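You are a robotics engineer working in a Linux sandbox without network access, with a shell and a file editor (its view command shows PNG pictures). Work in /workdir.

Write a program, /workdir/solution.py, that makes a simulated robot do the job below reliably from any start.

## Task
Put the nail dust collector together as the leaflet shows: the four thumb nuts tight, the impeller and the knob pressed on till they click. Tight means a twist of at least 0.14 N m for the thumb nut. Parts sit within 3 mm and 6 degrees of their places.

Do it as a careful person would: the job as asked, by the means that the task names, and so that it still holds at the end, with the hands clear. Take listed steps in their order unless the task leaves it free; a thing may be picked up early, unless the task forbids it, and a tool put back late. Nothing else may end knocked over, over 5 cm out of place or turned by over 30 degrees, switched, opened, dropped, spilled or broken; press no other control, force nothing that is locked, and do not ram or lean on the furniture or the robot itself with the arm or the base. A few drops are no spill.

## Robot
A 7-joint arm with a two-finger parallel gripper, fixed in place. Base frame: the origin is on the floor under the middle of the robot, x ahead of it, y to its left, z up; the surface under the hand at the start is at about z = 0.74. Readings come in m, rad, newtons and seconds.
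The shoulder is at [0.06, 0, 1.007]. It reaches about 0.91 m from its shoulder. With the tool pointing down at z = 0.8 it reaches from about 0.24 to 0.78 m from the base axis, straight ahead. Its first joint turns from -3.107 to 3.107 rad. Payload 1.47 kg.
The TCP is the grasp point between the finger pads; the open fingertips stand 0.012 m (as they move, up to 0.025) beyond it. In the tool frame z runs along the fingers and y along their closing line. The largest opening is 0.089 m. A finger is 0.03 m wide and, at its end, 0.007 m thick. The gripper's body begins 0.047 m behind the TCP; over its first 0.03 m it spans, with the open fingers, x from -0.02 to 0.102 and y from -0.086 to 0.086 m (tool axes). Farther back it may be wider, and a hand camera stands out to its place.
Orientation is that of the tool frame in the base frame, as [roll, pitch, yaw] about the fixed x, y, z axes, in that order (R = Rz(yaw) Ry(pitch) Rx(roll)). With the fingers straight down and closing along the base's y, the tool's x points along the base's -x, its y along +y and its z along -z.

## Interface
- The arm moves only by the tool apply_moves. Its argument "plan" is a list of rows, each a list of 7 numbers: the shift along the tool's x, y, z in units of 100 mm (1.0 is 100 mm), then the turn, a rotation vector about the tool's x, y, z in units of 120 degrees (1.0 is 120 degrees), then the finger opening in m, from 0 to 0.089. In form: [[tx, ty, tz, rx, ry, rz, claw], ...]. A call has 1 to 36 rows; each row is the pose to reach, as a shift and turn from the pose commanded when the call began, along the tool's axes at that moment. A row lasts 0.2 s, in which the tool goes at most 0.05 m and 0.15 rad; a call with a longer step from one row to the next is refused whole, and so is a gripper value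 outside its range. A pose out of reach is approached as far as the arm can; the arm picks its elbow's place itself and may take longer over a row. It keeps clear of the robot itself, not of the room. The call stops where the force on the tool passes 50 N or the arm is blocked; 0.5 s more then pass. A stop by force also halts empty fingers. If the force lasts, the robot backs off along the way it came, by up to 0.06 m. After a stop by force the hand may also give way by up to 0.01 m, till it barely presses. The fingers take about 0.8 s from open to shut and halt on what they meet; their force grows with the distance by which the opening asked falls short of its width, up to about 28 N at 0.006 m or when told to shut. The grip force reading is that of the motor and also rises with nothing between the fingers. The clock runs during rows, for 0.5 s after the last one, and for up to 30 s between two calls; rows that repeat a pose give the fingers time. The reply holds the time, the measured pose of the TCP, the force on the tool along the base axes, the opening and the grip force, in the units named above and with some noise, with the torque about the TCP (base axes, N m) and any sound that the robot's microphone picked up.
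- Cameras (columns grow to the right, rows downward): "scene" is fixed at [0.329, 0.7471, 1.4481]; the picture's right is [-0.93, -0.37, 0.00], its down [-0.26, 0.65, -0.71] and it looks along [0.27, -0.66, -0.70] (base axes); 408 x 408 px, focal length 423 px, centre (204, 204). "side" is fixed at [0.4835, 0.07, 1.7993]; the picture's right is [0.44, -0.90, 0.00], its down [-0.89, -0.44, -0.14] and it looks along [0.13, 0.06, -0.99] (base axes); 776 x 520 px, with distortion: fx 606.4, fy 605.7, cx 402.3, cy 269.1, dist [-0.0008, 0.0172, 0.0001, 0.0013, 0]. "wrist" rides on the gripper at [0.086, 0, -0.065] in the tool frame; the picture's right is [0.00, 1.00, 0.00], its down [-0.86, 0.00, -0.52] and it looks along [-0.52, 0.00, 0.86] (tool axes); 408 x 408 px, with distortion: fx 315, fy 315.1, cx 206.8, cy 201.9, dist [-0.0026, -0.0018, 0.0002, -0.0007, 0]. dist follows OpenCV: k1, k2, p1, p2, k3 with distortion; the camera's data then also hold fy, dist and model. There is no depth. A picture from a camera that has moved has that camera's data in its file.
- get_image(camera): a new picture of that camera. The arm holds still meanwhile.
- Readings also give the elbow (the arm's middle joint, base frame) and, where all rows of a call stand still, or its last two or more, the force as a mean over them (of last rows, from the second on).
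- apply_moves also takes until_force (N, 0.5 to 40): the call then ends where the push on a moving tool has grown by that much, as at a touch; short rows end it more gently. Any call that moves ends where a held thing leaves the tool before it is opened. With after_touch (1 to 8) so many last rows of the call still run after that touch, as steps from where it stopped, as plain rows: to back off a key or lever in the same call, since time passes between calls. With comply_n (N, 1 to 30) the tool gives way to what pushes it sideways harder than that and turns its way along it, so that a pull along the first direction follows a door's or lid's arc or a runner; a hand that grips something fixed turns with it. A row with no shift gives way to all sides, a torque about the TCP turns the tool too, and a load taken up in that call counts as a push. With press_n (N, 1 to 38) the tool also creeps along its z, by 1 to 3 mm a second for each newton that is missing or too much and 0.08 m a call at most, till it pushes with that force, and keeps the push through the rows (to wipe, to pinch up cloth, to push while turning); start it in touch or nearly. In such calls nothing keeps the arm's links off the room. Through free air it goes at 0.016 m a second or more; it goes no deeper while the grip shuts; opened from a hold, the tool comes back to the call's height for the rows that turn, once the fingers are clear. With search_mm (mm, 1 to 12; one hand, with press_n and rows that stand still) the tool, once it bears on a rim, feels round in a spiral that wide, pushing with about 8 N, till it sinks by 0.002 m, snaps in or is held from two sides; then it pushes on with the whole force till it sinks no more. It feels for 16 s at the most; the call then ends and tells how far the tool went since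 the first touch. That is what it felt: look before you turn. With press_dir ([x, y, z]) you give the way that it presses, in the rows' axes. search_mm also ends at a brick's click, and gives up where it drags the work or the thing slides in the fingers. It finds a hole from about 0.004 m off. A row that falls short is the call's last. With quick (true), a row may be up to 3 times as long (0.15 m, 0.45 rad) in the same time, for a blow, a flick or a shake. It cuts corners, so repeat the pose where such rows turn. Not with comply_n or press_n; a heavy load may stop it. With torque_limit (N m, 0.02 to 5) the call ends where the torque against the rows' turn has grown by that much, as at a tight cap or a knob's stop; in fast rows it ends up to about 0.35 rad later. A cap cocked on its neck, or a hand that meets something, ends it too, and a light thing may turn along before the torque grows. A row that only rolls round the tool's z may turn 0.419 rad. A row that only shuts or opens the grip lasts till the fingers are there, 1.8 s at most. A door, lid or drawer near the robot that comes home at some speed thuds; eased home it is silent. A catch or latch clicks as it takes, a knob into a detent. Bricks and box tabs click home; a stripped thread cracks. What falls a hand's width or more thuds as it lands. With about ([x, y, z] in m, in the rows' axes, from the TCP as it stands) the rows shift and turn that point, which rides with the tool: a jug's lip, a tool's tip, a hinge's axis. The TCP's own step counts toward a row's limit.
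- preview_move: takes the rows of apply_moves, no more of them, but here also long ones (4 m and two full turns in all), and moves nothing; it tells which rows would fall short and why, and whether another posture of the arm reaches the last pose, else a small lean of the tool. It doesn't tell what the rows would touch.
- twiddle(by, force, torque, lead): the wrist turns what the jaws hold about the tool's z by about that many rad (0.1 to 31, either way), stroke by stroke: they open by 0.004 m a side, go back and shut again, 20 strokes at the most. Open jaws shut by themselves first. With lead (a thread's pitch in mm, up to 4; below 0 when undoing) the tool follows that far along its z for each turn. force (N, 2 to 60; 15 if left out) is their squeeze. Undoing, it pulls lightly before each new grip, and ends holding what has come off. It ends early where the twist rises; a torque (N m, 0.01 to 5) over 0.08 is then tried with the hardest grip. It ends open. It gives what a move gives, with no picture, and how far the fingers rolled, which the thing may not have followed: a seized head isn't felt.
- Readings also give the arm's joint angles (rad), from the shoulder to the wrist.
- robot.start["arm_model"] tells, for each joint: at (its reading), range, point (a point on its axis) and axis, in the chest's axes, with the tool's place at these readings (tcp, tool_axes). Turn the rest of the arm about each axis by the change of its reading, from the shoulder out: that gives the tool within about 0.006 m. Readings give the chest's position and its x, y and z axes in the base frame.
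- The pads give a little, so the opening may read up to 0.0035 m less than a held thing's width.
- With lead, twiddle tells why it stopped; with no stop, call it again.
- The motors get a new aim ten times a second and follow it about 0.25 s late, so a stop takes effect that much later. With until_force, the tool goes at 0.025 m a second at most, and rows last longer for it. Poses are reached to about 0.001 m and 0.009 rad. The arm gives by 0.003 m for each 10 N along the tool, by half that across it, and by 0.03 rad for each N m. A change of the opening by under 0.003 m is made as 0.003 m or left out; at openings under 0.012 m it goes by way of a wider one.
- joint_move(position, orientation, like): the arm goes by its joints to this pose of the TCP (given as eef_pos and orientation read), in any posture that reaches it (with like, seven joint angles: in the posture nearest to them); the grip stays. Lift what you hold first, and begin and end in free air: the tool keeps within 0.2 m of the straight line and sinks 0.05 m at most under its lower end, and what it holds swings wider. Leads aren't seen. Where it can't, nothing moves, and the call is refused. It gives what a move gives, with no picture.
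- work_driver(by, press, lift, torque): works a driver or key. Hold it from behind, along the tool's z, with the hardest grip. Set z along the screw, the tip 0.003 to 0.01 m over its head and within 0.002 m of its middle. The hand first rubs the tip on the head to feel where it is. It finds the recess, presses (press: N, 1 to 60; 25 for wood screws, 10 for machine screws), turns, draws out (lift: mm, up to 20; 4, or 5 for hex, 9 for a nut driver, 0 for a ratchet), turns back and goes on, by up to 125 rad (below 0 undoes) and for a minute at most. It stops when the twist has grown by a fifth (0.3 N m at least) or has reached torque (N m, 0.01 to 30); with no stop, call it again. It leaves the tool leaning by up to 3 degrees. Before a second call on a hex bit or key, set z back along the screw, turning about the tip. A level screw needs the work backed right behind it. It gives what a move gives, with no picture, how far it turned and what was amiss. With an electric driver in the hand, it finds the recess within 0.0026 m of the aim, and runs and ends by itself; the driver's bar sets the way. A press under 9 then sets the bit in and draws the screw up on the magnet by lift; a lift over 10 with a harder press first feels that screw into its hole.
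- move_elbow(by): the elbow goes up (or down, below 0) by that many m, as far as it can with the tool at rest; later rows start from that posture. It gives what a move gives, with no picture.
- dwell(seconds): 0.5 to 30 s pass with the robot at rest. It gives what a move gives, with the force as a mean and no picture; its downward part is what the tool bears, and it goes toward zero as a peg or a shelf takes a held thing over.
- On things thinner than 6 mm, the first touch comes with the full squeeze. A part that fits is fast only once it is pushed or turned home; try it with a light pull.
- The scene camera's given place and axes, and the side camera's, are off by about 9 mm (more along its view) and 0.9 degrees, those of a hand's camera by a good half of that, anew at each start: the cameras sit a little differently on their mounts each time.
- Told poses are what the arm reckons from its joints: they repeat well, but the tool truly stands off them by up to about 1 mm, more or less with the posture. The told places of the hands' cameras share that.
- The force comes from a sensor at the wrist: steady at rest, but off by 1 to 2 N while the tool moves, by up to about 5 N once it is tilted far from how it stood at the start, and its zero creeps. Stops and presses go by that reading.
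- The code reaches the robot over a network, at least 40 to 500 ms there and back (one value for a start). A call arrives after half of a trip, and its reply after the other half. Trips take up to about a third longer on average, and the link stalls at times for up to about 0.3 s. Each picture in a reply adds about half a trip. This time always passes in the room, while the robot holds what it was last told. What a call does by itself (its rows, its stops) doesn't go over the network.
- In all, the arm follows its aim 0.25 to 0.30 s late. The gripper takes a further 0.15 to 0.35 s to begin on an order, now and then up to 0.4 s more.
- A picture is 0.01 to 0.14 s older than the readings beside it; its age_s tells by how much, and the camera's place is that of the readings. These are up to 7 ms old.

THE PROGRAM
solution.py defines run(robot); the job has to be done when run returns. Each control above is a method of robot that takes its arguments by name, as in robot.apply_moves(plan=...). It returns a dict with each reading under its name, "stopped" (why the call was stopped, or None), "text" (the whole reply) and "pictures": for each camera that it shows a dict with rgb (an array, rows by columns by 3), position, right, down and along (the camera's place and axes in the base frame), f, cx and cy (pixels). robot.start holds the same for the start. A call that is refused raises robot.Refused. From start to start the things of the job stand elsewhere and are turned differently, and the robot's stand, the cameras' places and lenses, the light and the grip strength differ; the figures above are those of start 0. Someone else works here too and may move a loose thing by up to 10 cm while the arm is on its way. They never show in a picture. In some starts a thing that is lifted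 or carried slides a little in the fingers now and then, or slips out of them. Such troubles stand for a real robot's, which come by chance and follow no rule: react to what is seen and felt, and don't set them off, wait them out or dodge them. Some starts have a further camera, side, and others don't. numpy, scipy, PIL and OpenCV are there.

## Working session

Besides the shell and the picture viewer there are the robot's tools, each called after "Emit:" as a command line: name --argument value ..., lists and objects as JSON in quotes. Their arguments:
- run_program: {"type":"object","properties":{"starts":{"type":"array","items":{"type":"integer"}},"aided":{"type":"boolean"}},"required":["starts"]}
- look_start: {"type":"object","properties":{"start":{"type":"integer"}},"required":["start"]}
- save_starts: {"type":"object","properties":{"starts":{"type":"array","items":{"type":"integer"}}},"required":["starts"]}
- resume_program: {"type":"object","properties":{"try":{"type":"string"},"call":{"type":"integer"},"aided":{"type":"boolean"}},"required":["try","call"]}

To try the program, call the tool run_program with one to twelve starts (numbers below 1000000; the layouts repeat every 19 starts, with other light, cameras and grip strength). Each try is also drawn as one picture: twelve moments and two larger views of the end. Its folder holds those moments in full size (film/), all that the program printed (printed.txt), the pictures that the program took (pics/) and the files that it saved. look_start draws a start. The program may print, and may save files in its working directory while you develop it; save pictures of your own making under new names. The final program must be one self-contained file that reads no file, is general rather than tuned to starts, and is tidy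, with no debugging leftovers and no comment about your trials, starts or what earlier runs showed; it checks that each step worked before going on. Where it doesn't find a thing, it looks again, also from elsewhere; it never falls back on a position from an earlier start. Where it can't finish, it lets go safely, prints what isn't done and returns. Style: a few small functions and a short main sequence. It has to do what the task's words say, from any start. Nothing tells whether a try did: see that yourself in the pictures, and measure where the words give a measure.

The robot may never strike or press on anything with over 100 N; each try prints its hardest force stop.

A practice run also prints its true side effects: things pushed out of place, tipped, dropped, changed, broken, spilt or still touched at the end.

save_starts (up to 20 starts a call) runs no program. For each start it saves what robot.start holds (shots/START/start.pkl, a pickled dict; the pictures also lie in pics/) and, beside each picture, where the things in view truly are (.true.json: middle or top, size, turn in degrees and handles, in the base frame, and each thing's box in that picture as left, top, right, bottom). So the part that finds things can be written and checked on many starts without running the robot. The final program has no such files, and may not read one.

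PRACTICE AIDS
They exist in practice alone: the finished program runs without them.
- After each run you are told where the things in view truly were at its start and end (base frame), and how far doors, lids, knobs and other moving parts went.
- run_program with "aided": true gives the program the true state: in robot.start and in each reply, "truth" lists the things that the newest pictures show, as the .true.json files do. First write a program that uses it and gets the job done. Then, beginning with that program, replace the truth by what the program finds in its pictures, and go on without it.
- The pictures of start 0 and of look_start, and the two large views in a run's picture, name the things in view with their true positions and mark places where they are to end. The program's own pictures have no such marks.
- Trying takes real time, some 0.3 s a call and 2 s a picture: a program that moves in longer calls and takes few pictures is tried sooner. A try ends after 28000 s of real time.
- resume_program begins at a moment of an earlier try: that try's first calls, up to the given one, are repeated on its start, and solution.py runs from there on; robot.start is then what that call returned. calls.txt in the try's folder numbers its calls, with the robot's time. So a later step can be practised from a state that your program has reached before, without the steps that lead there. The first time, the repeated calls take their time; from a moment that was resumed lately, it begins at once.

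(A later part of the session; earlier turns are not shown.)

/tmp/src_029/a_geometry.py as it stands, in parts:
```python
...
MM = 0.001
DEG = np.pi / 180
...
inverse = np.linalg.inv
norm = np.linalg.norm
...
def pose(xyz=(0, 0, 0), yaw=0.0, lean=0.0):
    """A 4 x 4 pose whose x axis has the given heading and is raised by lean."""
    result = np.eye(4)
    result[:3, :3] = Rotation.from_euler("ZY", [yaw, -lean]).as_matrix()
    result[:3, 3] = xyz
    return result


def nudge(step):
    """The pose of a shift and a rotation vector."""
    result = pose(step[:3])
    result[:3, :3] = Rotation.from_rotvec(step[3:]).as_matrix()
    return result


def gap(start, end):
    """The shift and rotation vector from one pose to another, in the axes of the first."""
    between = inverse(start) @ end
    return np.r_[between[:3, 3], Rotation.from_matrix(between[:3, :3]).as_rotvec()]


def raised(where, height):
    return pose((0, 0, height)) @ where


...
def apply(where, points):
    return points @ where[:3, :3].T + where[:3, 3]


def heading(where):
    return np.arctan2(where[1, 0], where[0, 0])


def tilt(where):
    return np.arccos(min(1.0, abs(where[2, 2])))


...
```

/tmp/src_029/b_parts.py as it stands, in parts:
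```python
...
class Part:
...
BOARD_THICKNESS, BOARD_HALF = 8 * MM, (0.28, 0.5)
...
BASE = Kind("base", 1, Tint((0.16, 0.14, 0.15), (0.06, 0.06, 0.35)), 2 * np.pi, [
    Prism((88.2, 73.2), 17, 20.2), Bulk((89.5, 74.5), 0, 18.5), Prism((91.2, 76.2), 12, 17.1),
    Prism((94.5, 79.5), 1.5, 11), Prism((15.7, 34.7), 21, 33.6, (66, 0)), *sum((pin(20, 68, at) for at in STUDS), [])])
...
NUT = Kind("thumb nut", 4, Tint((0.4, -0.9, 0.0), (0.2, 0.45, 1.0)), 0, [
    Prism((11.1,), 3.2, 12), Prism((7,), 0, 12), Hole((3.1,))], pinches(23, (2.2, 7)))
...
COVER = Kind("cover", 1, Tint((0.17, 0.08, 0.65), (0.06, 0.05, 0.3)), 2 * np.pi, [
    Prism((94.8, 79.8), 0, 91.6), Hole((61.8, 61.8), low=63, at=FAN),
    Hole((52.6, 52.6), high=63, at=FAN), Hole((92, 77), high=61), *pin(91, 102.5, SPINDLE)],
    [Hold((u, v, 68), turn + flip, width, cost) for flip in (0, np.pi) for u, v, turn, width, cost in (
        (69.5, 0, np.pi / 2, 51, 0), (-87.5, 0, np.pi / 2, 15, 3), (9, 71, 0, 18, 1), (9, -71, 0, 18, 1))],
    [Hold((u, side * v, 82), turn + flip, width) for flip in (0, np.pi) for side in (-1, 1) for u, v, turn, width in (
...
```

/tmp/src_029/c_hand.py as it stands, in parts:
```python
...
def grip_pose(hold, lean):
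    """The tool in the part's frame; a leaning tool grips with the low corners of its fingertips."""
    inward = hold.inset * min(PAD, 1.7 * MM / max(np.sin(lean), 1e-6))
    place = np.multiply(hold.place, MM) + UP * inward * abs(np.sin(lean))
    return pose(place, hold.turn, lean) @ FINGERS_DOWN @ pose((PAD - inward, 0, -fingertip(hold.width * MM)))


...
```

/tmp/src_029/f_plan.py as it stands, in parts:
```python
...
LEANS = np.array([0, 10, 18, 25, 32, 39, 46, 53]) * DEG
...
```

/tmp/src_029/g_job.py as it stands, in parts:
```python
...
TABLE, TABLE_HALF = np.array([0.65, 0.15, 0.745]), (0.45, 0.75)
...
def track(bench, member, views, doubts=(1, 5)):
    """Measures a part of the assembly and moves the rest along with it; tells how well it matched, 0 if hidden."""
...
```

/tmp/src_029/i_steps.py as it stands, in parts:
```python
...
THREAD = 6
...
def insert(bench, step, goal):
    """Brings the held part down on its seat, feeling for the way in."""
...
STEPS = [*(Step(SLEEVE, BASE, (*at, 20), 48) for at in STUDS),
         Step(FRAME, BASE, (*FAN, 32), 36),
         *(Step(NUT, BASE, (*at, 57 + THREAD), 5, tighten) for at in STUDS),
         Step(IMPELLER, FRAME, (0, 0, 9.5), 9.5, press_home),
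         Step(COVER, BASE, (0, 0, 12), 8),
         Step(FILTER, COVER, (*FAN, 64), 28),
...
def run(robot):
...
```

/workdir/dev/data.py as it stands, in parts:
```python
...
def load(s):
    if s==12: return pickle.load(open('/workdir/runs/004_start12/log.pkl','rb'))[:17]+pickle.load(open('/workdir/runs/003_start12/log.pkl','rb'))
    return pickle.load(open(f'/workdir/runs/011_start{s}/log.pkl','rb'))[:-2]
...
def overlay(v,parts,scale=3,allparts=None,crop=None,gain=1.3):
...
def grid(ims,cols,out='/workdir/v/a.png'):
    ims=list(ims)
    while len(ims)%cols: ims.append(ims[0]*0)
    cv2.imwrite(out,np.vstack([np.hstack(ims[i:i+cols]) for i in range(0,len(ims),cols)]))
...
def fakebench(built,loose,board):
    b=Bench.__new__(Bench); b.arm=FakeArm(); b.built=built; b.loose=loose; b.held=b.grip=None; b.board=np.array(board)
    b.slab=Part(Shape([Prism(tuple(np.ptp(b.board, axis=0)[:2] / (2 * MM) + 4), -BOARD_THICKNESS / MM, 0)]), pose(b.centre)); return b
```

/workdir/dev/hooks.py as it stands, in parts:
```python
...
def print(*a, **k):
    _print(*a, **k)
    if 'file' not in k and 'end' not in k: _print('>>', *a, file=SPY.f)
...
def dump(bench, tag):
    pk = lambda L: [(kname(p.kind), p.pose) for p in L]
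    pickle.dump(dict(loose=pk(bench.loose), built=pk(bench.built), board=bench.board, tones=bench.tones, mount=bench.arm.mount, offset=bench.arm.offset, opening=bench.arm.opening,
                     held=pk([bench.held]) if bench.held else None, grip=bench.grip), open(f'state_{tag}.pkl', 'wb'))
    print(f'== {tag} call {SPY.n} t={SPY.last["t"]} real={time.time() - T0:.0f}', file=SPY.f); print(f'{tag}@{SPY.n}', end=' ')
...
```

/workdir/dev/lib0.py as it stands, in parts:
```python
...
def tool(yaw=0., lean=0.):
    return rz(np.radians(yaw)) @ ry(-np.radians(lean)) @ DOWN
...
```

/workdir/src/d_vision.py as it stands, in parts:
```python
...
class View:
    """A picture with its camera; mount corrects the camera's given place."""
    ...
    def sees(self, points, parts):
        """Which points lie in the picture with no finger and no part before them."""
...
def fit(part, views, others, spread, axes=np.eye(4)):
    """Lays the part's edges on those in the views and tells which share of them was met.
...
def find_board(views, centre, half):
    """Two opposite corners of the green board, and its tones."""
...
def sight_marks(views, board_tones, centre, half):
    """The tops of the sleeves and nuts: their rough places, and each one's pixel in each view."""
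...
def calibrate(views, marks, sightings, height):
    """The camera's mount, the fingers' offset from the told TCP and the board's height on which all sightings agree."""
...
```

View /workdir/v/a.png

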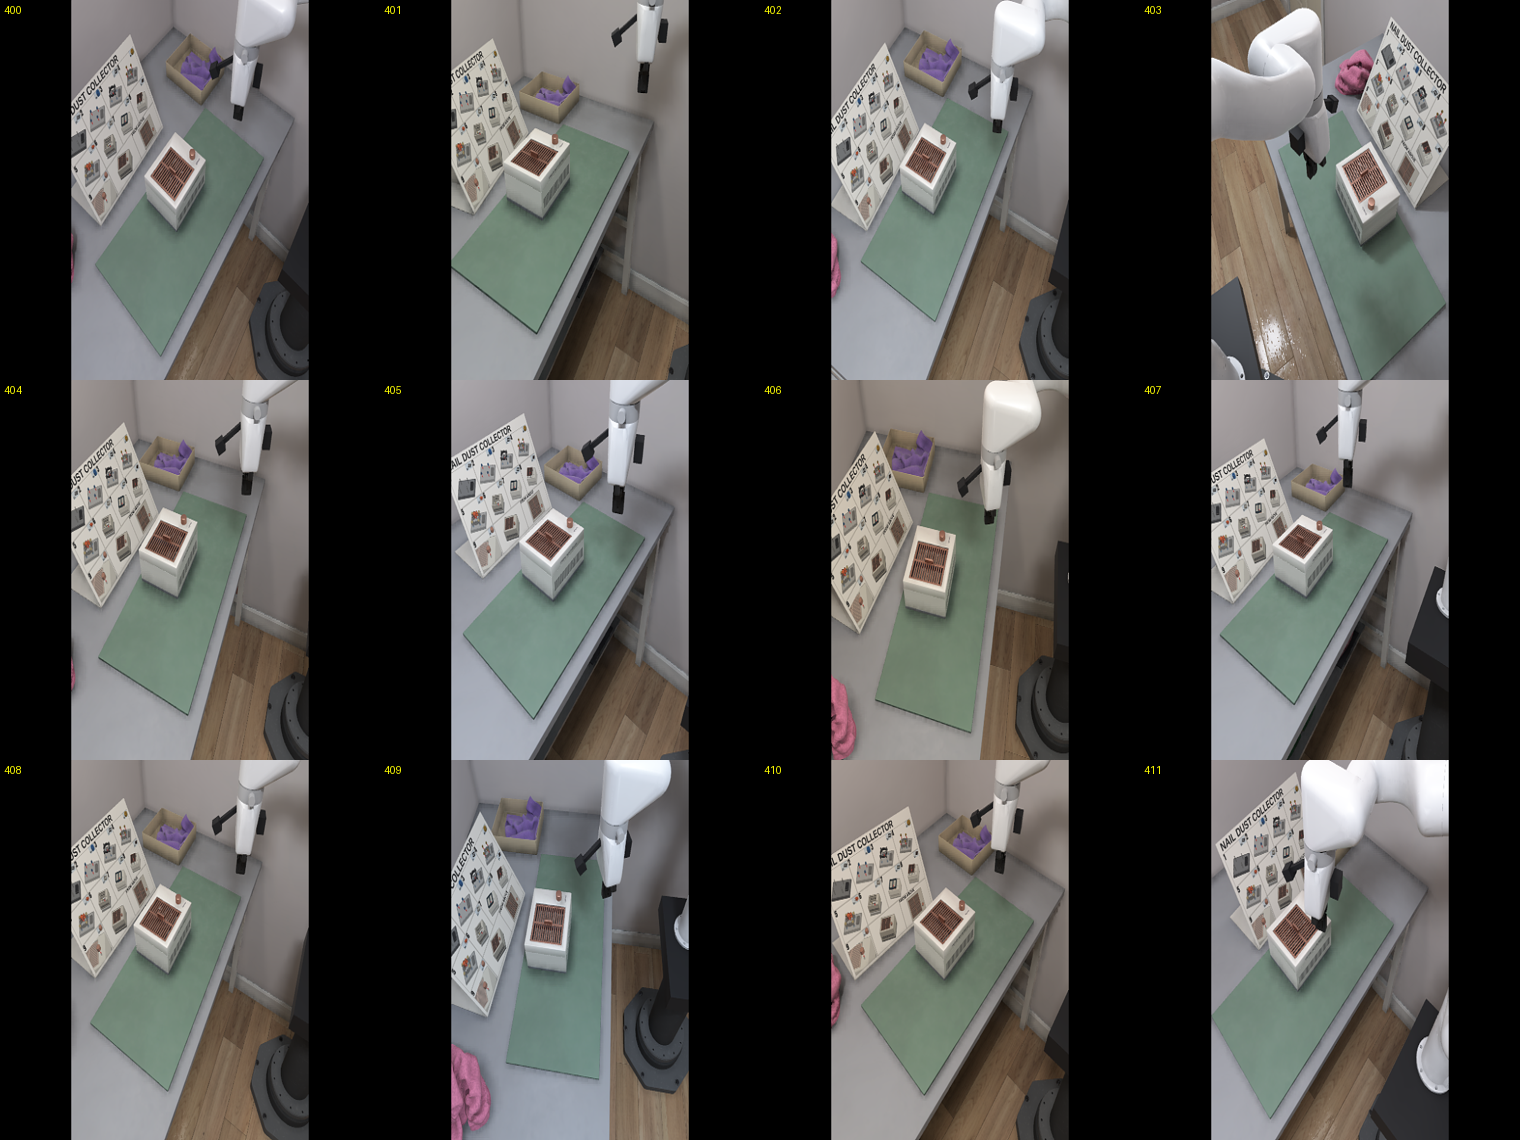

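View /workdir/runs/029_start411/film.png

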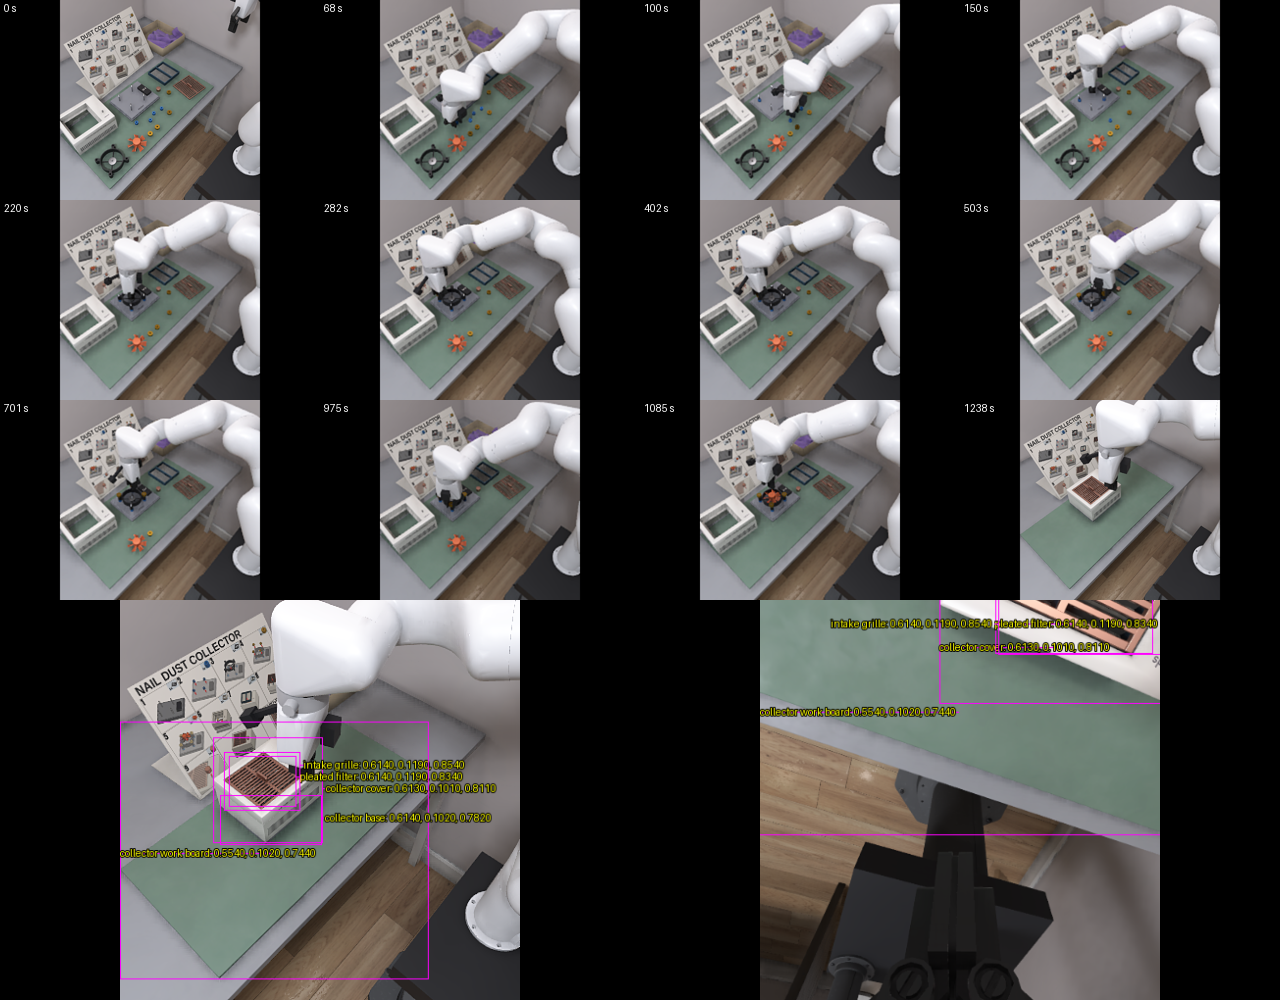

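View /workdir/runs/029_start402/film.png

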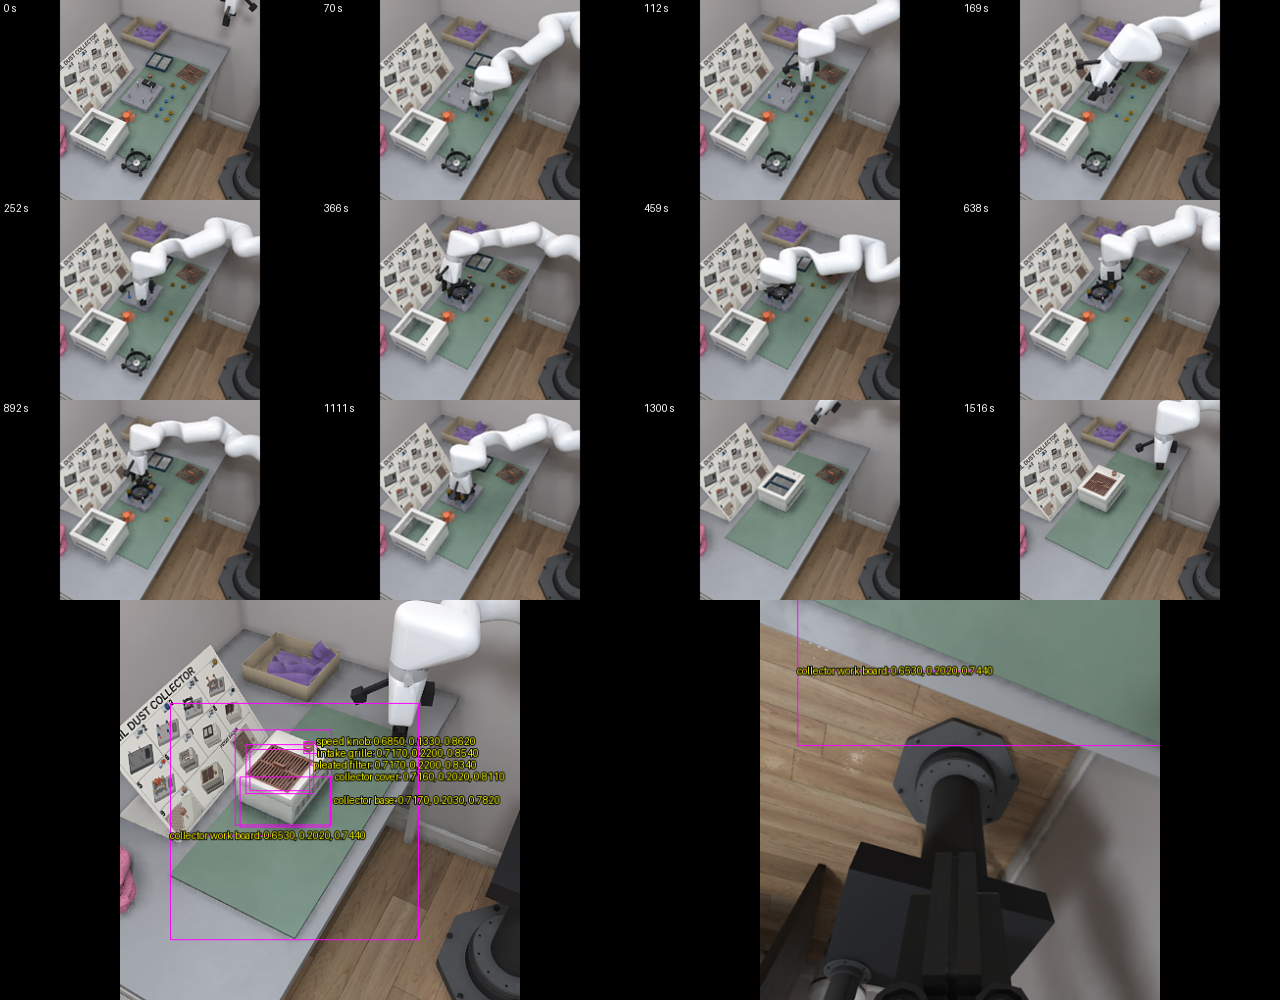

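```bash
cd /workdir; cat dev/pl.py; ls runs/029_start411/film | tail -3; tail -4 runs/029_start411/calls.txt; ls runs/029_start400/pics | wc -l; ls runs/029_start400/pics | head -6; grep -h -v "apply_moves$\|get_image$\|joint_move$" runs/029_start40[0-9]/calls.txt | cut -c1-160 | head -10
```

```text
import sys,glob,json,cv2,numpy as np
run,a,b,cols=sys.argv[1],int(sys.argv[2]),int(sys.argv[3]),int(sys.argv[4])
calls=[l.split() for l in open(f'/workdir/runs/{run}/calls.txt') if 'get_image' in l]
files=sorted(glob.glob(f'/workdir/runs/{run}/pics/*_wrist.png'),key=lambda f:int(f.split('/')[-1].split('_')[0]))[1:]
ims=[]
for c,f in zip(calls,files):
    if a<=int(c[0])<=b:
        im=np.ascontiguousarray(cv2.imread(f)[::-1,::-1]); j=json.load(open(f[:-3]+'json')); print(c[0],c[1],f[-14:],j['position'],j['along'])
        cv2.putText(im,c[0],(4,400),0,.6,(0,255,255),2); ims.append(im)
while len(ims)%cols: ims.append(ims[0]*0)
cv2.imwrite('/workdir/v/a.png',np.vstack([np.hstack(ims[i:i+cols]) for i in range(0,len(ims),cols)]))
09_975s.png
10_1085s.png
11_1238s.png
369 1229.5 s apply_moves
370 1232.8 s apply_moves
371 1234.0 s apply_moves
372 1237.7 s apply_moves
260
000_scene.json
000_scene.png
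000_side.json
000_side.png
000_wrist.json
000_wrist.png
```

```bash
cd /workdir; grep get_image runs/029_start400/calls.txt | awk '$2>1280{printf "%s:%s ",$1,int($2)}' | fold -w 200 | head; rm -f v/a.png; python dev/pl.py 029_start400 385 440 4 | cut -c1-140 | head -30
```

```text
352:1345 354:1350 360:1366 362:1370 366:1380 376:1408 382:1424 384:1429 388:1438 392:1451 394:1456 396:1461 398:1471 400:1478 402:1482 404:1494 406:1499 408:1504 410:1512 412:1518 414:1546 420:1558 42
2:1563 424:1567 427:1570 435:1589 438:1594 458:1649 461:1653 499:1748 511:1791 513:1796 515:1801 517:1808 523:1823 525:1828 529:1838 531:1842 541:1871 543:1876 545:1880 547:1887 549:1893 551:1914 553:
1919 555:1923 557:1933 559:1939 561:1959 567:1977 569:1981 573:1992 575:1997 581:2016 583:2019 587:2029 589:2034 595:2051 597:2053 601:2061 604:2065 614:2091 388 1438.8 /442_wrist.png [0.6555, 0.3879, 0.9943] [-0.0026, 0.0079, -1.0]
392 1451.5 /446_wrist.png [0.6006, 0.0429, 1.1852] [-0.1072, -0.0056, -0.9942]
394 1456.7 /448_wrist.png [0.5937, 0.3255, 1.1863] [-0.0921, -0.0561, -0.9941]
396 1461.0 /450_wrist.png [0.5347, 0.5585, 1.1876] [0.0448, 0.0484, -0.9978]
398 1471.8 /452_wrist.png [0.451, 0.0787, 1.185] [-0.0568, -0.0826, -0.9949]
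400 1478.2 /455_wrist.png [0.4237, 0.3489, 1.186] [-0.004, -0.1071, -0.9942]
402 1482.8 /457_wrist.png [0.4093, 0.627, 1.1854] [0.0362, -0.1025, -0.9941]
404 1494.0 /459_wrist.png [0.6853, 0.006, 1.1853] [-0.0782, 0.079, -0.9938]
406 1499.0 /461_wrist.png [0.6949, 0.282, 1.1856] [-0.0974, 0.0421, -0.9943]
408 1504.0 /463_wrist.png [0.632, 0.5603, 1.1875] [0.0518, 0.0463, -0.9976]
410 1512.7 /465_wrist.png [0.7247, 0.2272, 1.0665] [-0.2947, 0.1362, -0.9458]
412 1518.7 /467_wrist.png [0.6054, 0.4478, 1.0664] [-0.0373, -0.3265, -0.9445]
414 1546.2 /469_wrist.png [0.7041, 0.2336, 0.9698] [-0.5161, -0.0131, -0.8564]
420 1558.8 /476_wrist.png [0.6982, 0.238, 1.0046] [-0.5209, -0.0071, -0.8536]
422 1563.3 /478_wrist.png [0.696, 0.2391, 0.9455] [-0.5209, -0.0072, -0.8536]
424 1567.1 /480_wrist.png [0.6946, 0.238, 0.9362] [-0.5199, -0.0046, -0.8542]
427 1570.7 /483_wrist.png [0.6942, 0.2393, 0.945] [-0.5204, -0.0133, -0.8539]
435 1589.8 /491_wrist.png [0.6933, 0.2377, 0.9367] [-0.5214, -0.0111, -0.8532]
438 1594.0 /494_wrist.png [0.6927, 0.2286, 0.9454] [-0.5238, -0.0082, -0.8518]
```

View /workdir/v/a.png

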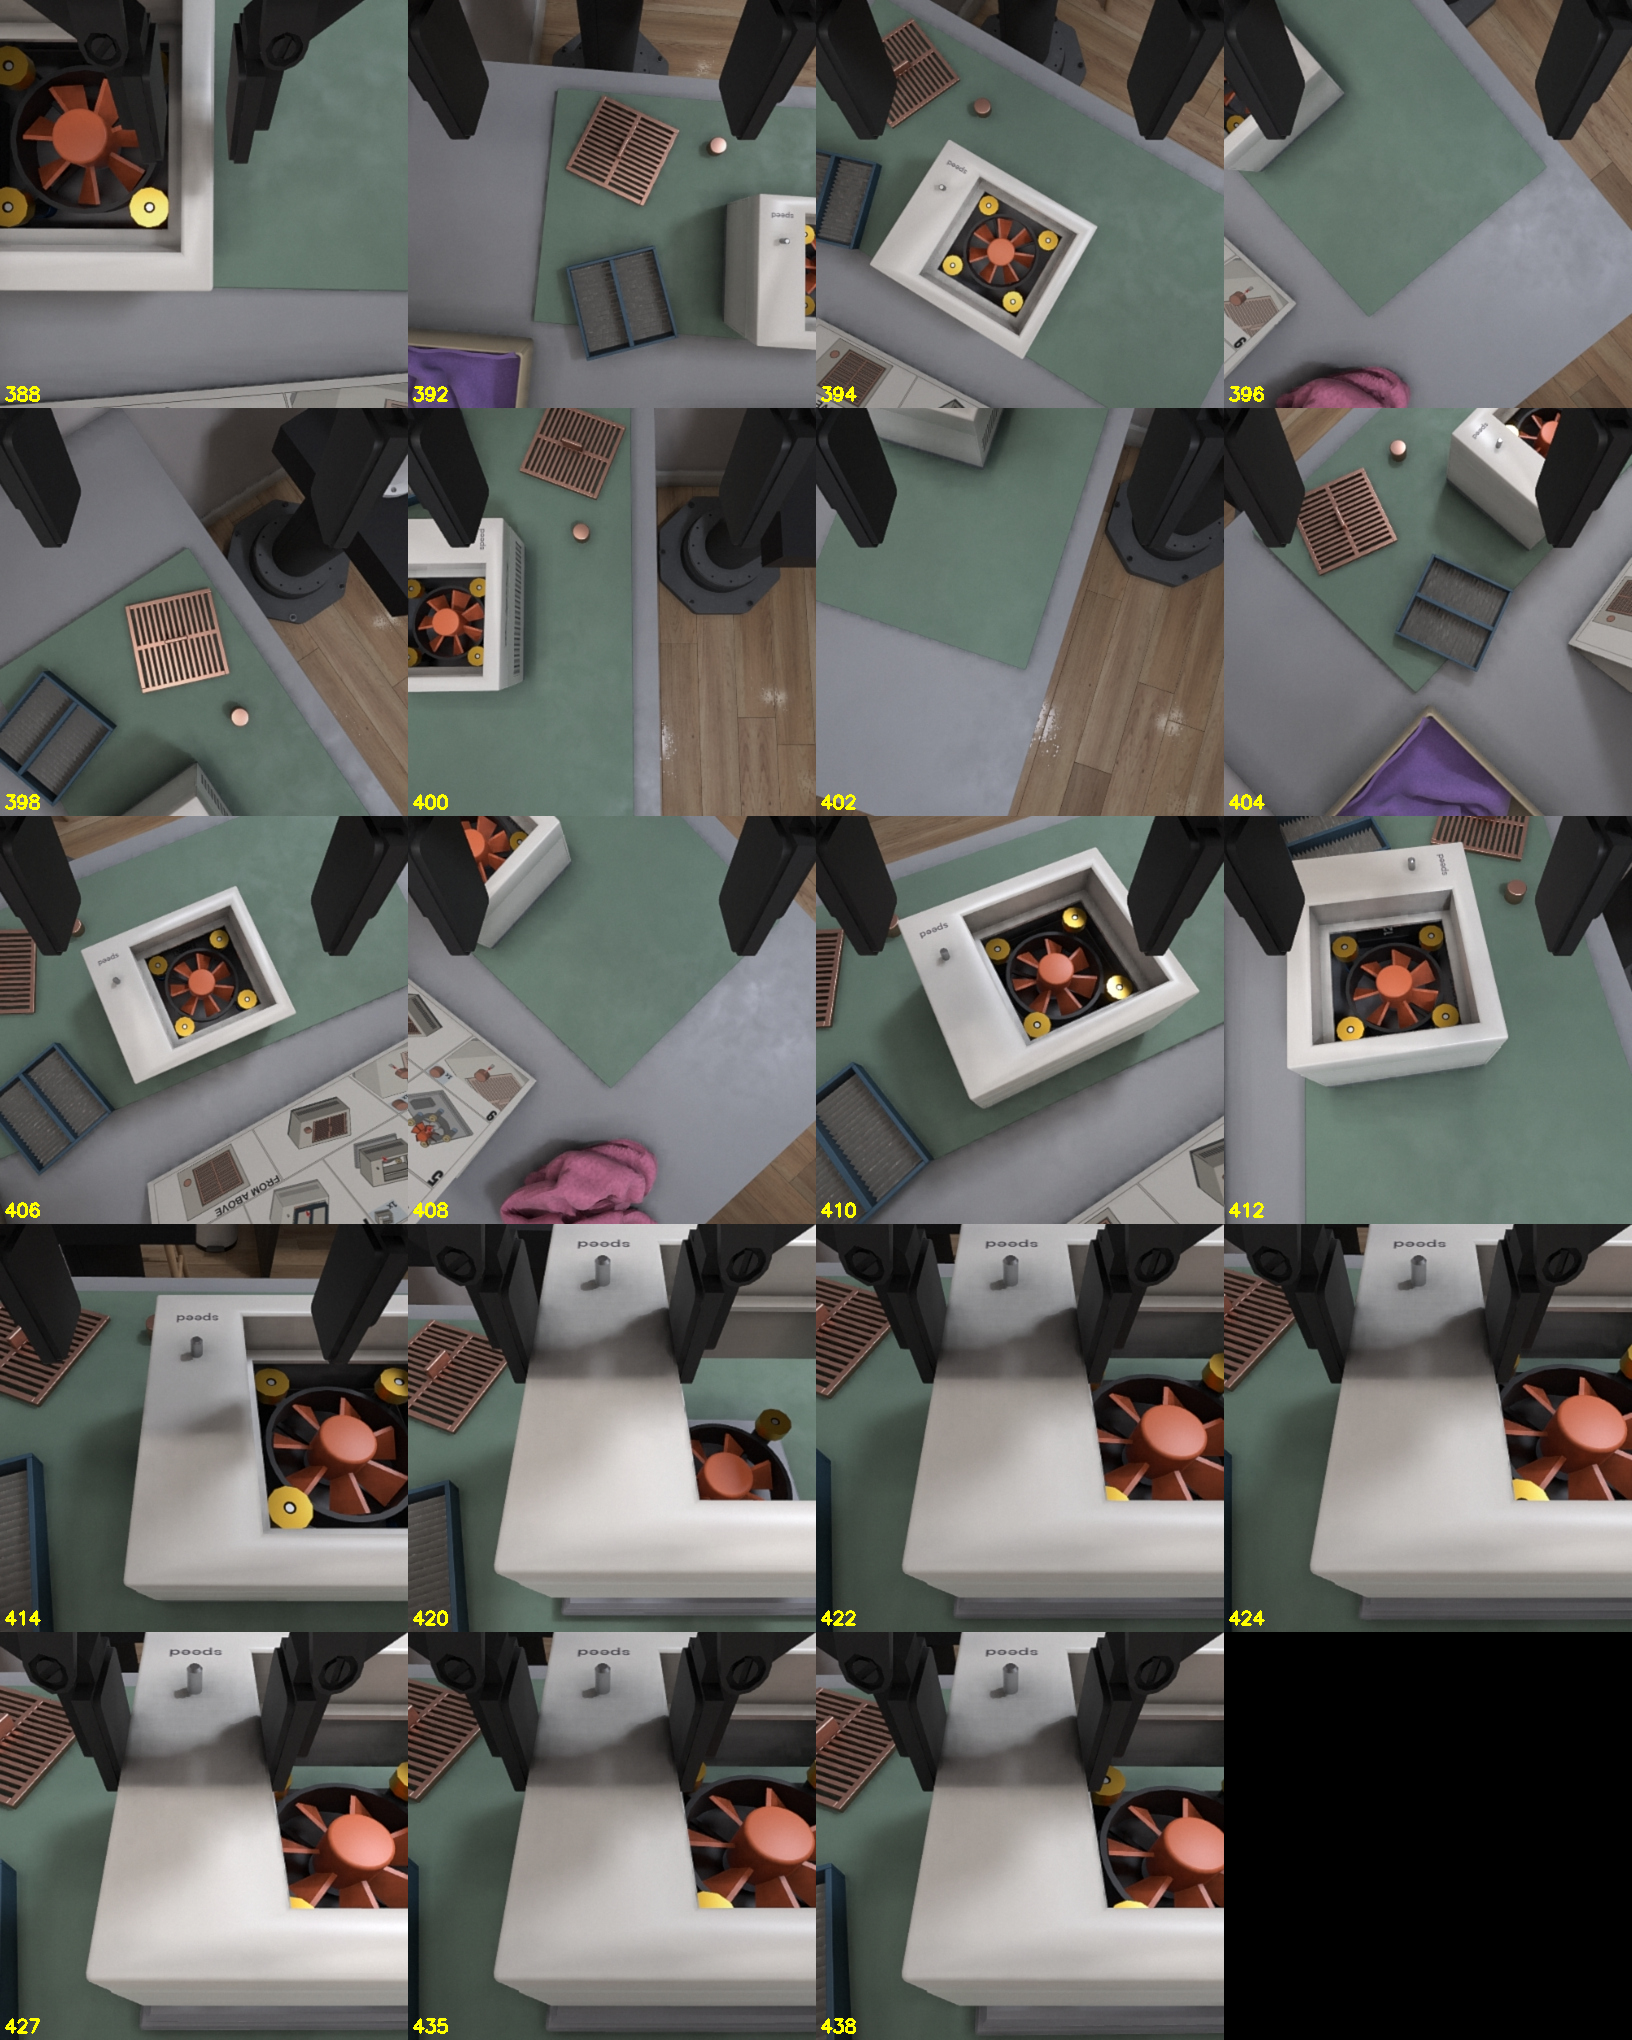

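Emit:
save_starts --starts '[400,402]'

```text
shots/400: start.pkl, pics/000_scene.true.json, pics/000_wrist.true.json, pics/000_side.true.json
shots/402: start.pkl, pics/000_scene.true.json, pics/000_wrist.true.json, pics/000_side.true.json
```

```bash
cd /workdir; cat dev/data.py; cat runs/029_start400/pics/442_wrist.json | head -c 900; echo; cat dev/ed.py
```

```text
import pickle,sys,numpy as np,cv2,glob
exec(''.join(open(f).read() for f in sorted(glob.glob('/workdir/src/*.py'))),globals())
KD=dict(base=BASE,sleeve=SLEEVE,frame=FRAME,nut=NUT,impeller=IMPELLER,cover=COVER,filter=FILTER,grille=GRILLE,knob=KNOB)
def load(s):
    if s==12: return pickle.load(open('/workdir/runs/004_start12/log.pkl','rb'))[:17]+pickle.load(open('/workdir/runs/003_start12/log.pkl','rb'))
    return pickle.load(open(f'/workdir/runs/011_start{s}/log.pkl','rb'))[:-2]
def tpart(t):
    for n,k in KD.items():
        if n in t['name']:
            c=t['centre']; return Part(k,pose((c[0],c[1],t['foot_top_z'][0]),t['yaw']*DEG))
def tparts(L):
    T={}
    for p in L:
        for t in p.get('truth') or []: T[(t['name'],tuple(t['centre']))]=t
    return [p for p in map(tpart,T.values()) if p]
def toolof(p):
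    T=pose(p['p']); T[:3,:3]=p['R']; return T
def mkview(p,mount=np.eye(4)):
    v=View(p,mount,toolof(p),p['o'].get('gripper_width',.089)); v.rgb=p['rgb']; return v
def overlay(v,parts,scale=3,allparts=None,crop=None,gain=1.3):
    im=cv2.resize(np.clip(v.rgb[...,::-1]*gain*(0.6+0.4*v.clear[...,None]),0,255).astype(np.uint8),None,fx=scale,fy=scale,interpolation=cv2.INTER_CUBIC)
    allp=[]
    for q in parts:
        P=apply(q.pose,q.kind.edges); s=v.sees(P,allparts or parts); uv=(v.project(P[s])+.5)*scale-.5; allp.append(uv)
        for u in uv: cv2.circle(im,(int(round(u[0]*16)),int(round(u[1]*16))),14,(0,255,255) if q.kind is not NUT else (255,0,255),-1,cv2.LINE_AA,4)
    if crop:
        uv=np.vstack(allp); c=(uv.min(0)+uv.max(0))/2 if len(uv) else np.array([200,200])*scale
        im=cv2.getRectSubPix(im,(crop,crop),(round(c[0])+.5,round(c[1])+.5))
    return np.ascontiguousarray(im[::-1,::-1])
def grid(ims,cols,out='/workdir/v/a.png'):
    ims=list(ims)
    while len(ims)%cols: ims.append(ims[0]*0)
    cv2.imwrite(out,np.vstack([np.hstack(ims[i:i+cols]) for i in range(0,len(ims),cols)]))
def kname(k): return k.name + ('_L' if k in LYING else '_I' if k in TOPPLED else '')
NAMES={kname(k):k for k in KINDS+TOPPLED}
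class FakeArm: snags=[]
def fakebench(built,loose,board):
    b=Bench.__new__(Bench); b.arm=FakeArm(); b.built=built; b.loose=loose; b.held=b.grip=None; b.board=np.array(board)
    b.slab=Part(Shape([Prism(tuple(np.ptp(b.board, axis=0)[:2] / (2 * MM) + 4), -BOARD_THICKNESS / MM, 0)]), pose(b.centre)); return b
{"position": [0.6555, 0.3879, 0.9943], "right": [0.019, -0.9998, -0.008], "down": [-0.9998, -0.019, 0.0024], "along": [-0.0026, 0.0079, -1.0], "f": 315.0, "cx": 206.8, "cy": 201.9, "fy": 315.1, "dist": [-0.0026, -0.0018, 0.0002, -0.0007, 0], "model": "radial", "age_s": 0.041}
def sub(path, old, new, count=1):
    s=open(path).read()
    assert s.count(old)>=1, (path, old[:60])
    assert count!=1 or s.count(old)==1, (path, 'multi', old[:60])
    open(path,'w').write(s.replace(old,new))
def between(path, a, b, new):
    s=open(path).read(); i=s.index(a); j=s.index(b,i) if b else len(s)
    open(path,'w').write(s[:i]+new+s[j:])
A,B,C,D,E,F,G,H,I=['/workdir/src/'+n+'.py' for n in 'a_geometry b_parts c_hand d_vision e_arm f_plan g_job h_handle i_steps'.split()]
```

```bash
cd /workdir; cat > dev/replay.py <<'EOF'
"""offline views of a plain run: V=Replay('029_start400'); V.view(call, opening)"""
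import sys,json,os; sys.path.insert(0,'/workdir/dev')
from data import *
def cam(p):
    T=pose(p['position']); T[:3,:3]=Rotation.from_matrix(np.c_[p['right'],p['down'],p['along']]).as_matrix(); return T
class Replay:
    def __init__(s,run):
        s.run=run; n=int(run.split('start')[1])
        calls=[int(l.split()[0]) for l in open(f'/workdir/runs/{run}/calls.txt') if 'get_image' in l]
        files=sorted(glob.glob(f'/workdir/runs/{run}/pics/*_wrist.png'),key=lambda f:int(f.split('/')[-1].split('_')[0]))[1:]
        s.files=dict(zip(calls,files)); s.calls=calls
        st=pickle.load(open(f'/workdir/shots/{n}/start.pkl','rb')); s.start=st
        told=nudge(np.r_[st['eef_pos'],Rotation.from_euler('xyz',st['orientation']).as_rotvec()])
        s.c2t=inverse(cam(st['pictures']['wrist']))@told; s.mount=s.offset=np.eye(4)
        cache=f'/workdir/runs/{run}/cal.pkl'
        if os.path.exists(cache): s.mount,s.offset,s.board,s.tones=pickle.load(open(cache,'rb')); return
        board,_=find_board([View(p) for k,p in st['pictures'].items() if k!='wrist'],TABLE,TABLE_HALF)
        views=[s.view(c) for c in calls[:3]]
        board,s.tones=find_board(views,board.mean(0),BOARD_HALF)
        views+=[s.view(c) for c in calls[3:7]]
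        m,o,level=calibrate(views,*sight_marks(views,s.tones,board.mean(0),BOARD_HALF),board.mean(0)[2])
        s.board,_=find_board(views,np.r_[board.mean(0)[:2],level],BOARD_HALF); s.mount,s.offset=m,o
        pickle.dump((m,o,s.board,s.tones),open(cache,'wb'))
    def view(s,call,opening=.0888):
        f=s.files[call]; p=json.load(open(f[:-3]+'json')); p['rgb']=cv2.imread(f)[...,::-1].copy()
        v=View(p,s.mount,cam(p)@s.c2t@s.offset,opening); v.rgb=p['rgb']; return v
def show(T): return f'{(T[:3,3]*1000).round(1).tolist()} yaw {heading(T)/DEG:.1f} tilt {tilt(T)/DEG:.1f}'
EOF
cat > /tmp/r1.py <<'EOF'
import sys; sys.path.insert(0,'/workdir/dev')
from replay import *
R=Replay('029_start400'); z=R.board[0,2]; print('level',z,'mount',gap(np.eye(4),R.mount).round(4),R.offset[:3,3].round(4))
def assembly(base):
    P=[Part(BASE,base)]
    for st in STEPS[:10]:
        c=next(p for p in P if p.kind is st.carrier)
        P.append(Part(st.kind,raised(c.pose@pose(np.multiply(st.seat,MM)),-THREAD*MM*(st.kind is NUT))))
    return P
b=fakebench(assembly(pose((.617,.301,z),-89.5*DEG)),[],R.board); base=b.built[0]
print('366',track(b,base,[R.view(366)]),show(base.pose))
# cover pose after placing, from the two close views
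cov=Part(COVER,base.pose@pose((0,0,.012))); print('cover',fit(cov,[R.view(410),R.view(412)],b.built,(2,2,2,1,1,1)),show(cov.pose))
for hide in (False,True):
    b=fakebench(assembly(base.pose.copy()),[Part(COVER,cov.pose)]*hide,R.board)
    print('hide',hide,'388 track',track(b,b.built[0],[R.view(388,.024)]),show(b.built[0].pose))
    c=Part(COVER,b.built[0].pose@pose((0,0,.012))); print('   fit',fit(c,[R.view(388,.024)],b.built,(.7,.7,1.5,1,1,1)),show(c.pose))
    for cs in ((392,394,396),(398,400,402),(404,406,408)):
        print('   ',cs,track(b,b.built[0],[R.view(c) for c in cs],(2,6,15)),show(b.built[0].pose))
EOF
timeout 550 python /tmp/r1.py 2>&1 | tail -20
```

```text
level 0.7480263873912162 mount [-0.0024 -0.0008 -0.0055 -0.0007  0.0008  0.0005] [-0.0006  0.0014  0.    ]
366 0.802675585284281 [616.7, 301.7, 748.0] yaw -89.0 tilt 0.0
cover 0.9194444444444444 [617.1, 301.1, 760.2] yaw -89.3 tilt 0.2
hide False 388 track 0.43478260869565216 [615.5, 301.8, 748.0] yaw -89.1 tilt 0.0
   fit 0.9333333333333333 [617.8, 302.3, 759.5] yaw -89.2 tilt 0.4
    (392, 394, 396) 0.40488841657810837 [617.0, 301.4, 748.0] yaw -89.0 tilt 0.0
    (398, 400, 402) 0.4958563535911602 [617.3, 301.1, 748.0] yaw -89.4 tilt 0.0
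    (404, 406, 408) 0.3890641430073607 [617.3, 301.1, 748.0] yaw -89.4 tilt 0.0
hide True 388 track 0.8478260869565217 [617.0, 301.9, 748.0] yaw -89.0 tilt 0.0
   fit 0.9508196721311475 [618.1, 302.4, 759.5] yaw -89.2 tilt 0.5
    (392, 394, 396) 0.8472222222222222 [616.9, 301.4, 748.0] yaw -89.0 tilt 0.0
    (398, 400, 402) 0.8148148148148148 [619.3, 301.1, 748.0] yaw -89.3 tilt 0.0
    (404, 406, 408) 0.6666666666666666 [616.8, 301.8, 748.0] yaw -89.3 tilt 0.0
```

```bash
cd /workdir; cat > /tmp/r2.py <<'EOF'
import sys; sys.path.insert(0,'/workdir/dev')
from replay import *
R=Replay('029_start400'); z=R.board[0,2]
def assembly(base):
    P=[Part(BASE,base)]
    for st in STEPS[:10]:
        c=next(p for p in P if p.kind is st.carrier)
        P.append(Part(st.kind,raised(c.pose@pose(np.multiply(st.seat,MM)),-THREAD*MM*(st.kind is NUT))))
    return P
true=pose((.617,.3015,z),-89.2*DEG); ims=[]
hold=COVER.holds[0]
for c in (420,422,424,427,435,438,458,461,523,525):
    v=R.view(c,.049 if c<500 else .049)
    grip=min((grip_pose(h,l) for h in COVER.holds for l in LEANS),key=lambda g:norm(gap(true@pose((0,0,.012+max(0,(v.tool@inverse(g))[2,3]-z-.012))),v.tool@inverse(g))*[10,10,10,1,1,1]))
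    cov=Part(COVER,v.tool@inverse(grip)); s=fit(cov,[v],[],(2,2,3,1.5,1.5,1.5))
    A=assembly(true); fr=A[5]
    out=f'{c} cover {s:.2f} {show(cov.pose)}'
    for m,name in ((A[0],'base'),(fr,'frame')):
        hid=[p for p in A if p is not m]+[cov]; n=int(v.sees(apply(m.pose,m.kind.edges),A+[cov]).sum())
        out+=f'\n     {name} n={n}'
        for d in (1,5):
            q=Part(m.kind,m.pose); sh=fit(q,[v],hid,(d,d,.4,0,0,.4*d)); out+=f' | d{d} {sh:.2f} {(gap(m.pose,q.pose)[[0,1,5]]*[1000,1000,57.3]).round(1)}'
    print(out,flush=True)
    if c in (420,422,435,438,523,525): ims.append(overlay(v,[A[0],cov],scale=1,allparts=A+[cov]))
grid(ims,3)
EOF
rm -f v/a.png; timeout 550 python /tmp/r2.py 2>&1 | tail -32; grep get_image runs/029_start402/calls.txt | awk '{printf "%s:%s ",$1,int($2)}' | fold -w 200 | head
```

```text
420 cover 0.57 [611.3, 302.2, 847.0] yaw -88.9 tilt 0.9
     base n=316 | d1 0.65 [0.2 0.1 0.2] | d5 0.64 [0.3 0.1 0.2]
     frame n=140 | d1 0.58 [ 0.8 -0.6  0.1] | d5 0.57 [ 0.9 -0.5  0.8]
422 cover 0.72 [609.2, 308.5, 788.8] yaw -88.9 tilt 2.6
     base n=127 | d1 0.93 [0.1 0.1 0.3] | d5 0.91 [2.  0.1 0.3]
     frame n=52 | d1 0.92 [ 0.5 -0.4  0. ] | d5 0.89 [ 0.6 -0.4  1.7]
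424 cover 0.58 [608.1, 301.6, 781.4] yaw -88.9 tilt 0.9
     base n=117 | d1 0.93 [-0.6 -0.4  0.2] | d5 0.93 [-1.3 -0.4  0.2]
     frame n=79 | d1 0.80 [ 0. -1.  0.] | d5 0.86 [ 0.  -1.2  2.2]
427 cover 0.71 [607.5, 306.9, 785.2] yaw -88.9 tilt 3.1
     base n=128 | d1 0.87 [-0.1  0.2  0.3] | d5 0.91 [-0.2  0.2  0.3]
     frame n=54 | d1 0.94 [ 0.4 -0.3 -0. ] | d5 0.93 [ 0.5 -0.3  1.2]
435 cover 0.63 [606.3, 301.5, 779.1] yaw -88.9 tilt 0.8
     base n=116 | d1 0.89 [-0.2 -0.3  0.3] | d5 0.88 [-2.7 -0.4  0.3]
     frame n=86 | d1 0.81 [ 0.  -0.9  0. ] | d5 0.81 [-0. -1.  0.]
438 cover 0.62 [605.8, 292.6, 787.8] yaw -89.3 tilt 1.2
     base n=121 | d1 0.86 [-0.1 -0.1  0.3] | d5 0.90 [-1.4 -0.1  0.4]
     frame n=108 | d1 0.93 [-0.3 -0.9  0. ] | d5 0.94 [-0.3 -0.9  0. ]
458 cover 0.60 [606.4, 301.8, 777.9] yaw -89.5 tilt 0.8
     base n=112 | d1 0.83 [-0.  -0.1  0.4] | d5 0.88 [-2.8 -0.1  0.4]
     frame n=71 | d1 0.95 [-0.1 -0.6  0. ] | d5 0.97 [-0.1 -0.7  0. ]
461 cover 0.62 [607.1, 296.6, 781.7] yaw -89.1 tilt 0.9
     base n=115 | d1 0.87 [-0.3 -0.2  0.2] | d5 0.87 [-1.5 -0.2  0.2]
     frame n=103 | d1 0.90 [-0.3 -0.7  0. ] | d5 0.92 [-0.3 -0.8  0. ]
523 cover 0.89 [617.6, 301.9, 849.4] yaw -89.2 tilt 0.3
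     base n=289 | d1 0.53 [ 0.1 -1.4 -0.2] | d5 0.53 [ 0.1 -1.4 -0.3]
     frame n=163 | d1 0.38 [ 0.9 -0.7 -0.1] | d5 0.41 [ 0.9 -0.7 -0.8]
525 cover 0.88 [615.0, 302.4, 777.2] yaw -89.3 tilt 0.1
     base n=49 | d1 1.00 [-0.   0.3  0.2] | d5 0.89 [-0.  -3.4  0. ]
     frame n=61 | d1 0.90 [ 0.  -0.4  0. ] | d5 0.92 [-0.  -0.4  0. ]
3:9 5:13 7:18 9:26 11:30 13:36 15:40 17:61 23:77 25:81 27:84 30:87 38:108 40:112 46:129 48:132 54:147 58:160 60:165 62:169 64:176 66:181 68:190 74:206 76:209 80:221 82:225 88:240 90:244 94:255 96:261 
102:279 104:283 108:295 110:301 116:317 118:320 122:328 162:503 164:510 170:525 172:528 176:536 212:710 214:714 220:731 222:734 226:742 262:915 264:920 270:935 272:939 278:950 314:1124 316:1129 322:11
43 324:1147 330:1160 340:1193 348:1212 354:1227 356:1232 361:1241 365:1258 371:1275 373:1278 377:1289 381:1300 383:1304 385:1309 387:1314 389:1318 391:1340 397:1357 399:1360 403:1369 405:1375 411:1394
 413:1396 415:1399 418:1402 426:1420 429:1423 440:1451 444:1462 446:1466 448:1470 450:1477 452:1483 
```

View /workdir/v/a.png

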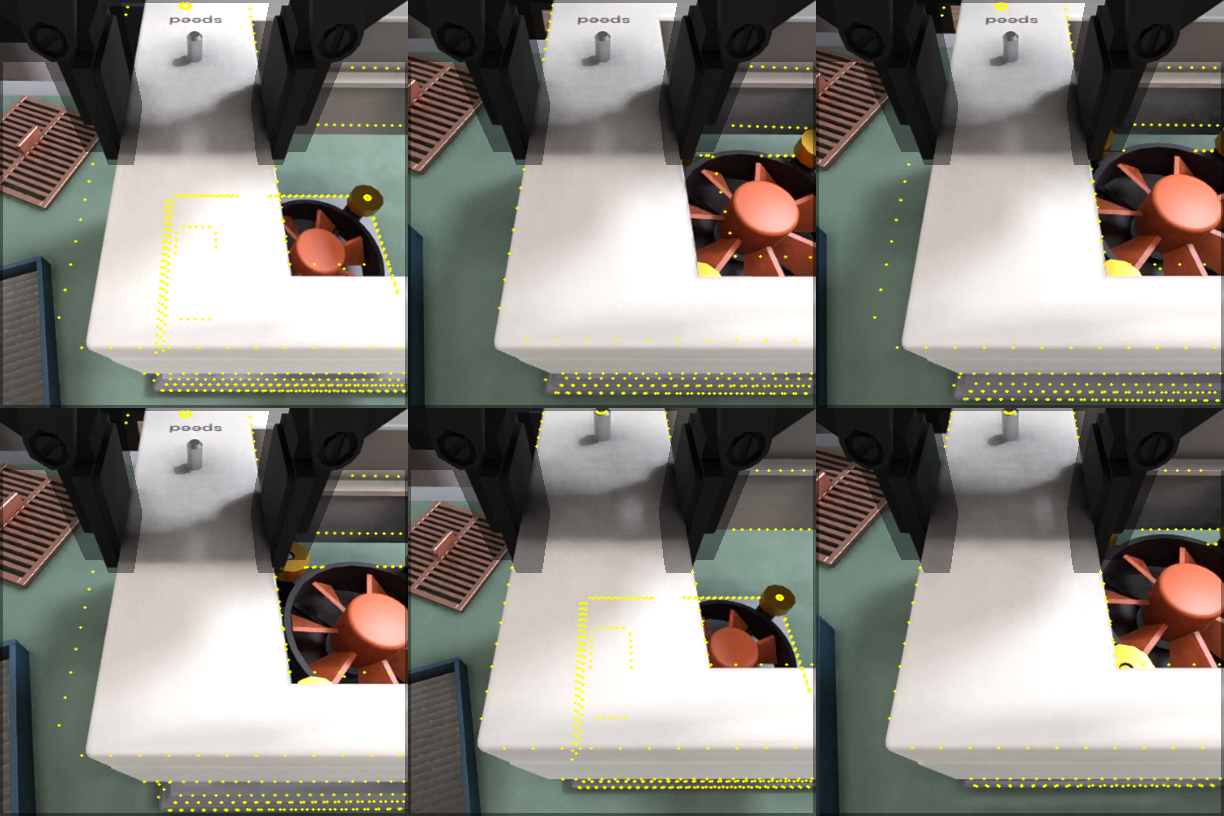

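```bash
cd /workdir; cat > /tmp/r3.py <<'EOF'
import sys; sys.path.insert(0,'/workdir/dev')
from replay import *
R=Replay('029_start402'); z=R.board[0,2]; print('level',z,'mount',gap(np.eye(4),R.mount).round(4),R.offset[:3,3].round(4))
ims=[]
for c in (27,30,38,54,58,64,66,68,373,377,389,391,415,418,426,429,440,452):
    v=R.view(c); im=np.ascontiguousarray(v.rgb[::-1,::-1,::-1]); cv2.putText(im,str(c),(4,400),0,.6,(0,255,255),2); ims.append(cv2.resize(im,(300,300),interpolation=cv2.INTER_AREA))
grid(ims,6)
EOF
rm -f v/a.png; timeout 550 python /tmp/r3.py 2>&1 | tail
```

```text
level 0.7468300243588579 mount [ 0.0024 -0.0011  0.0161  0.0035 -0.0005  0.0029] [-0.001   0.0008  0.    ]
```

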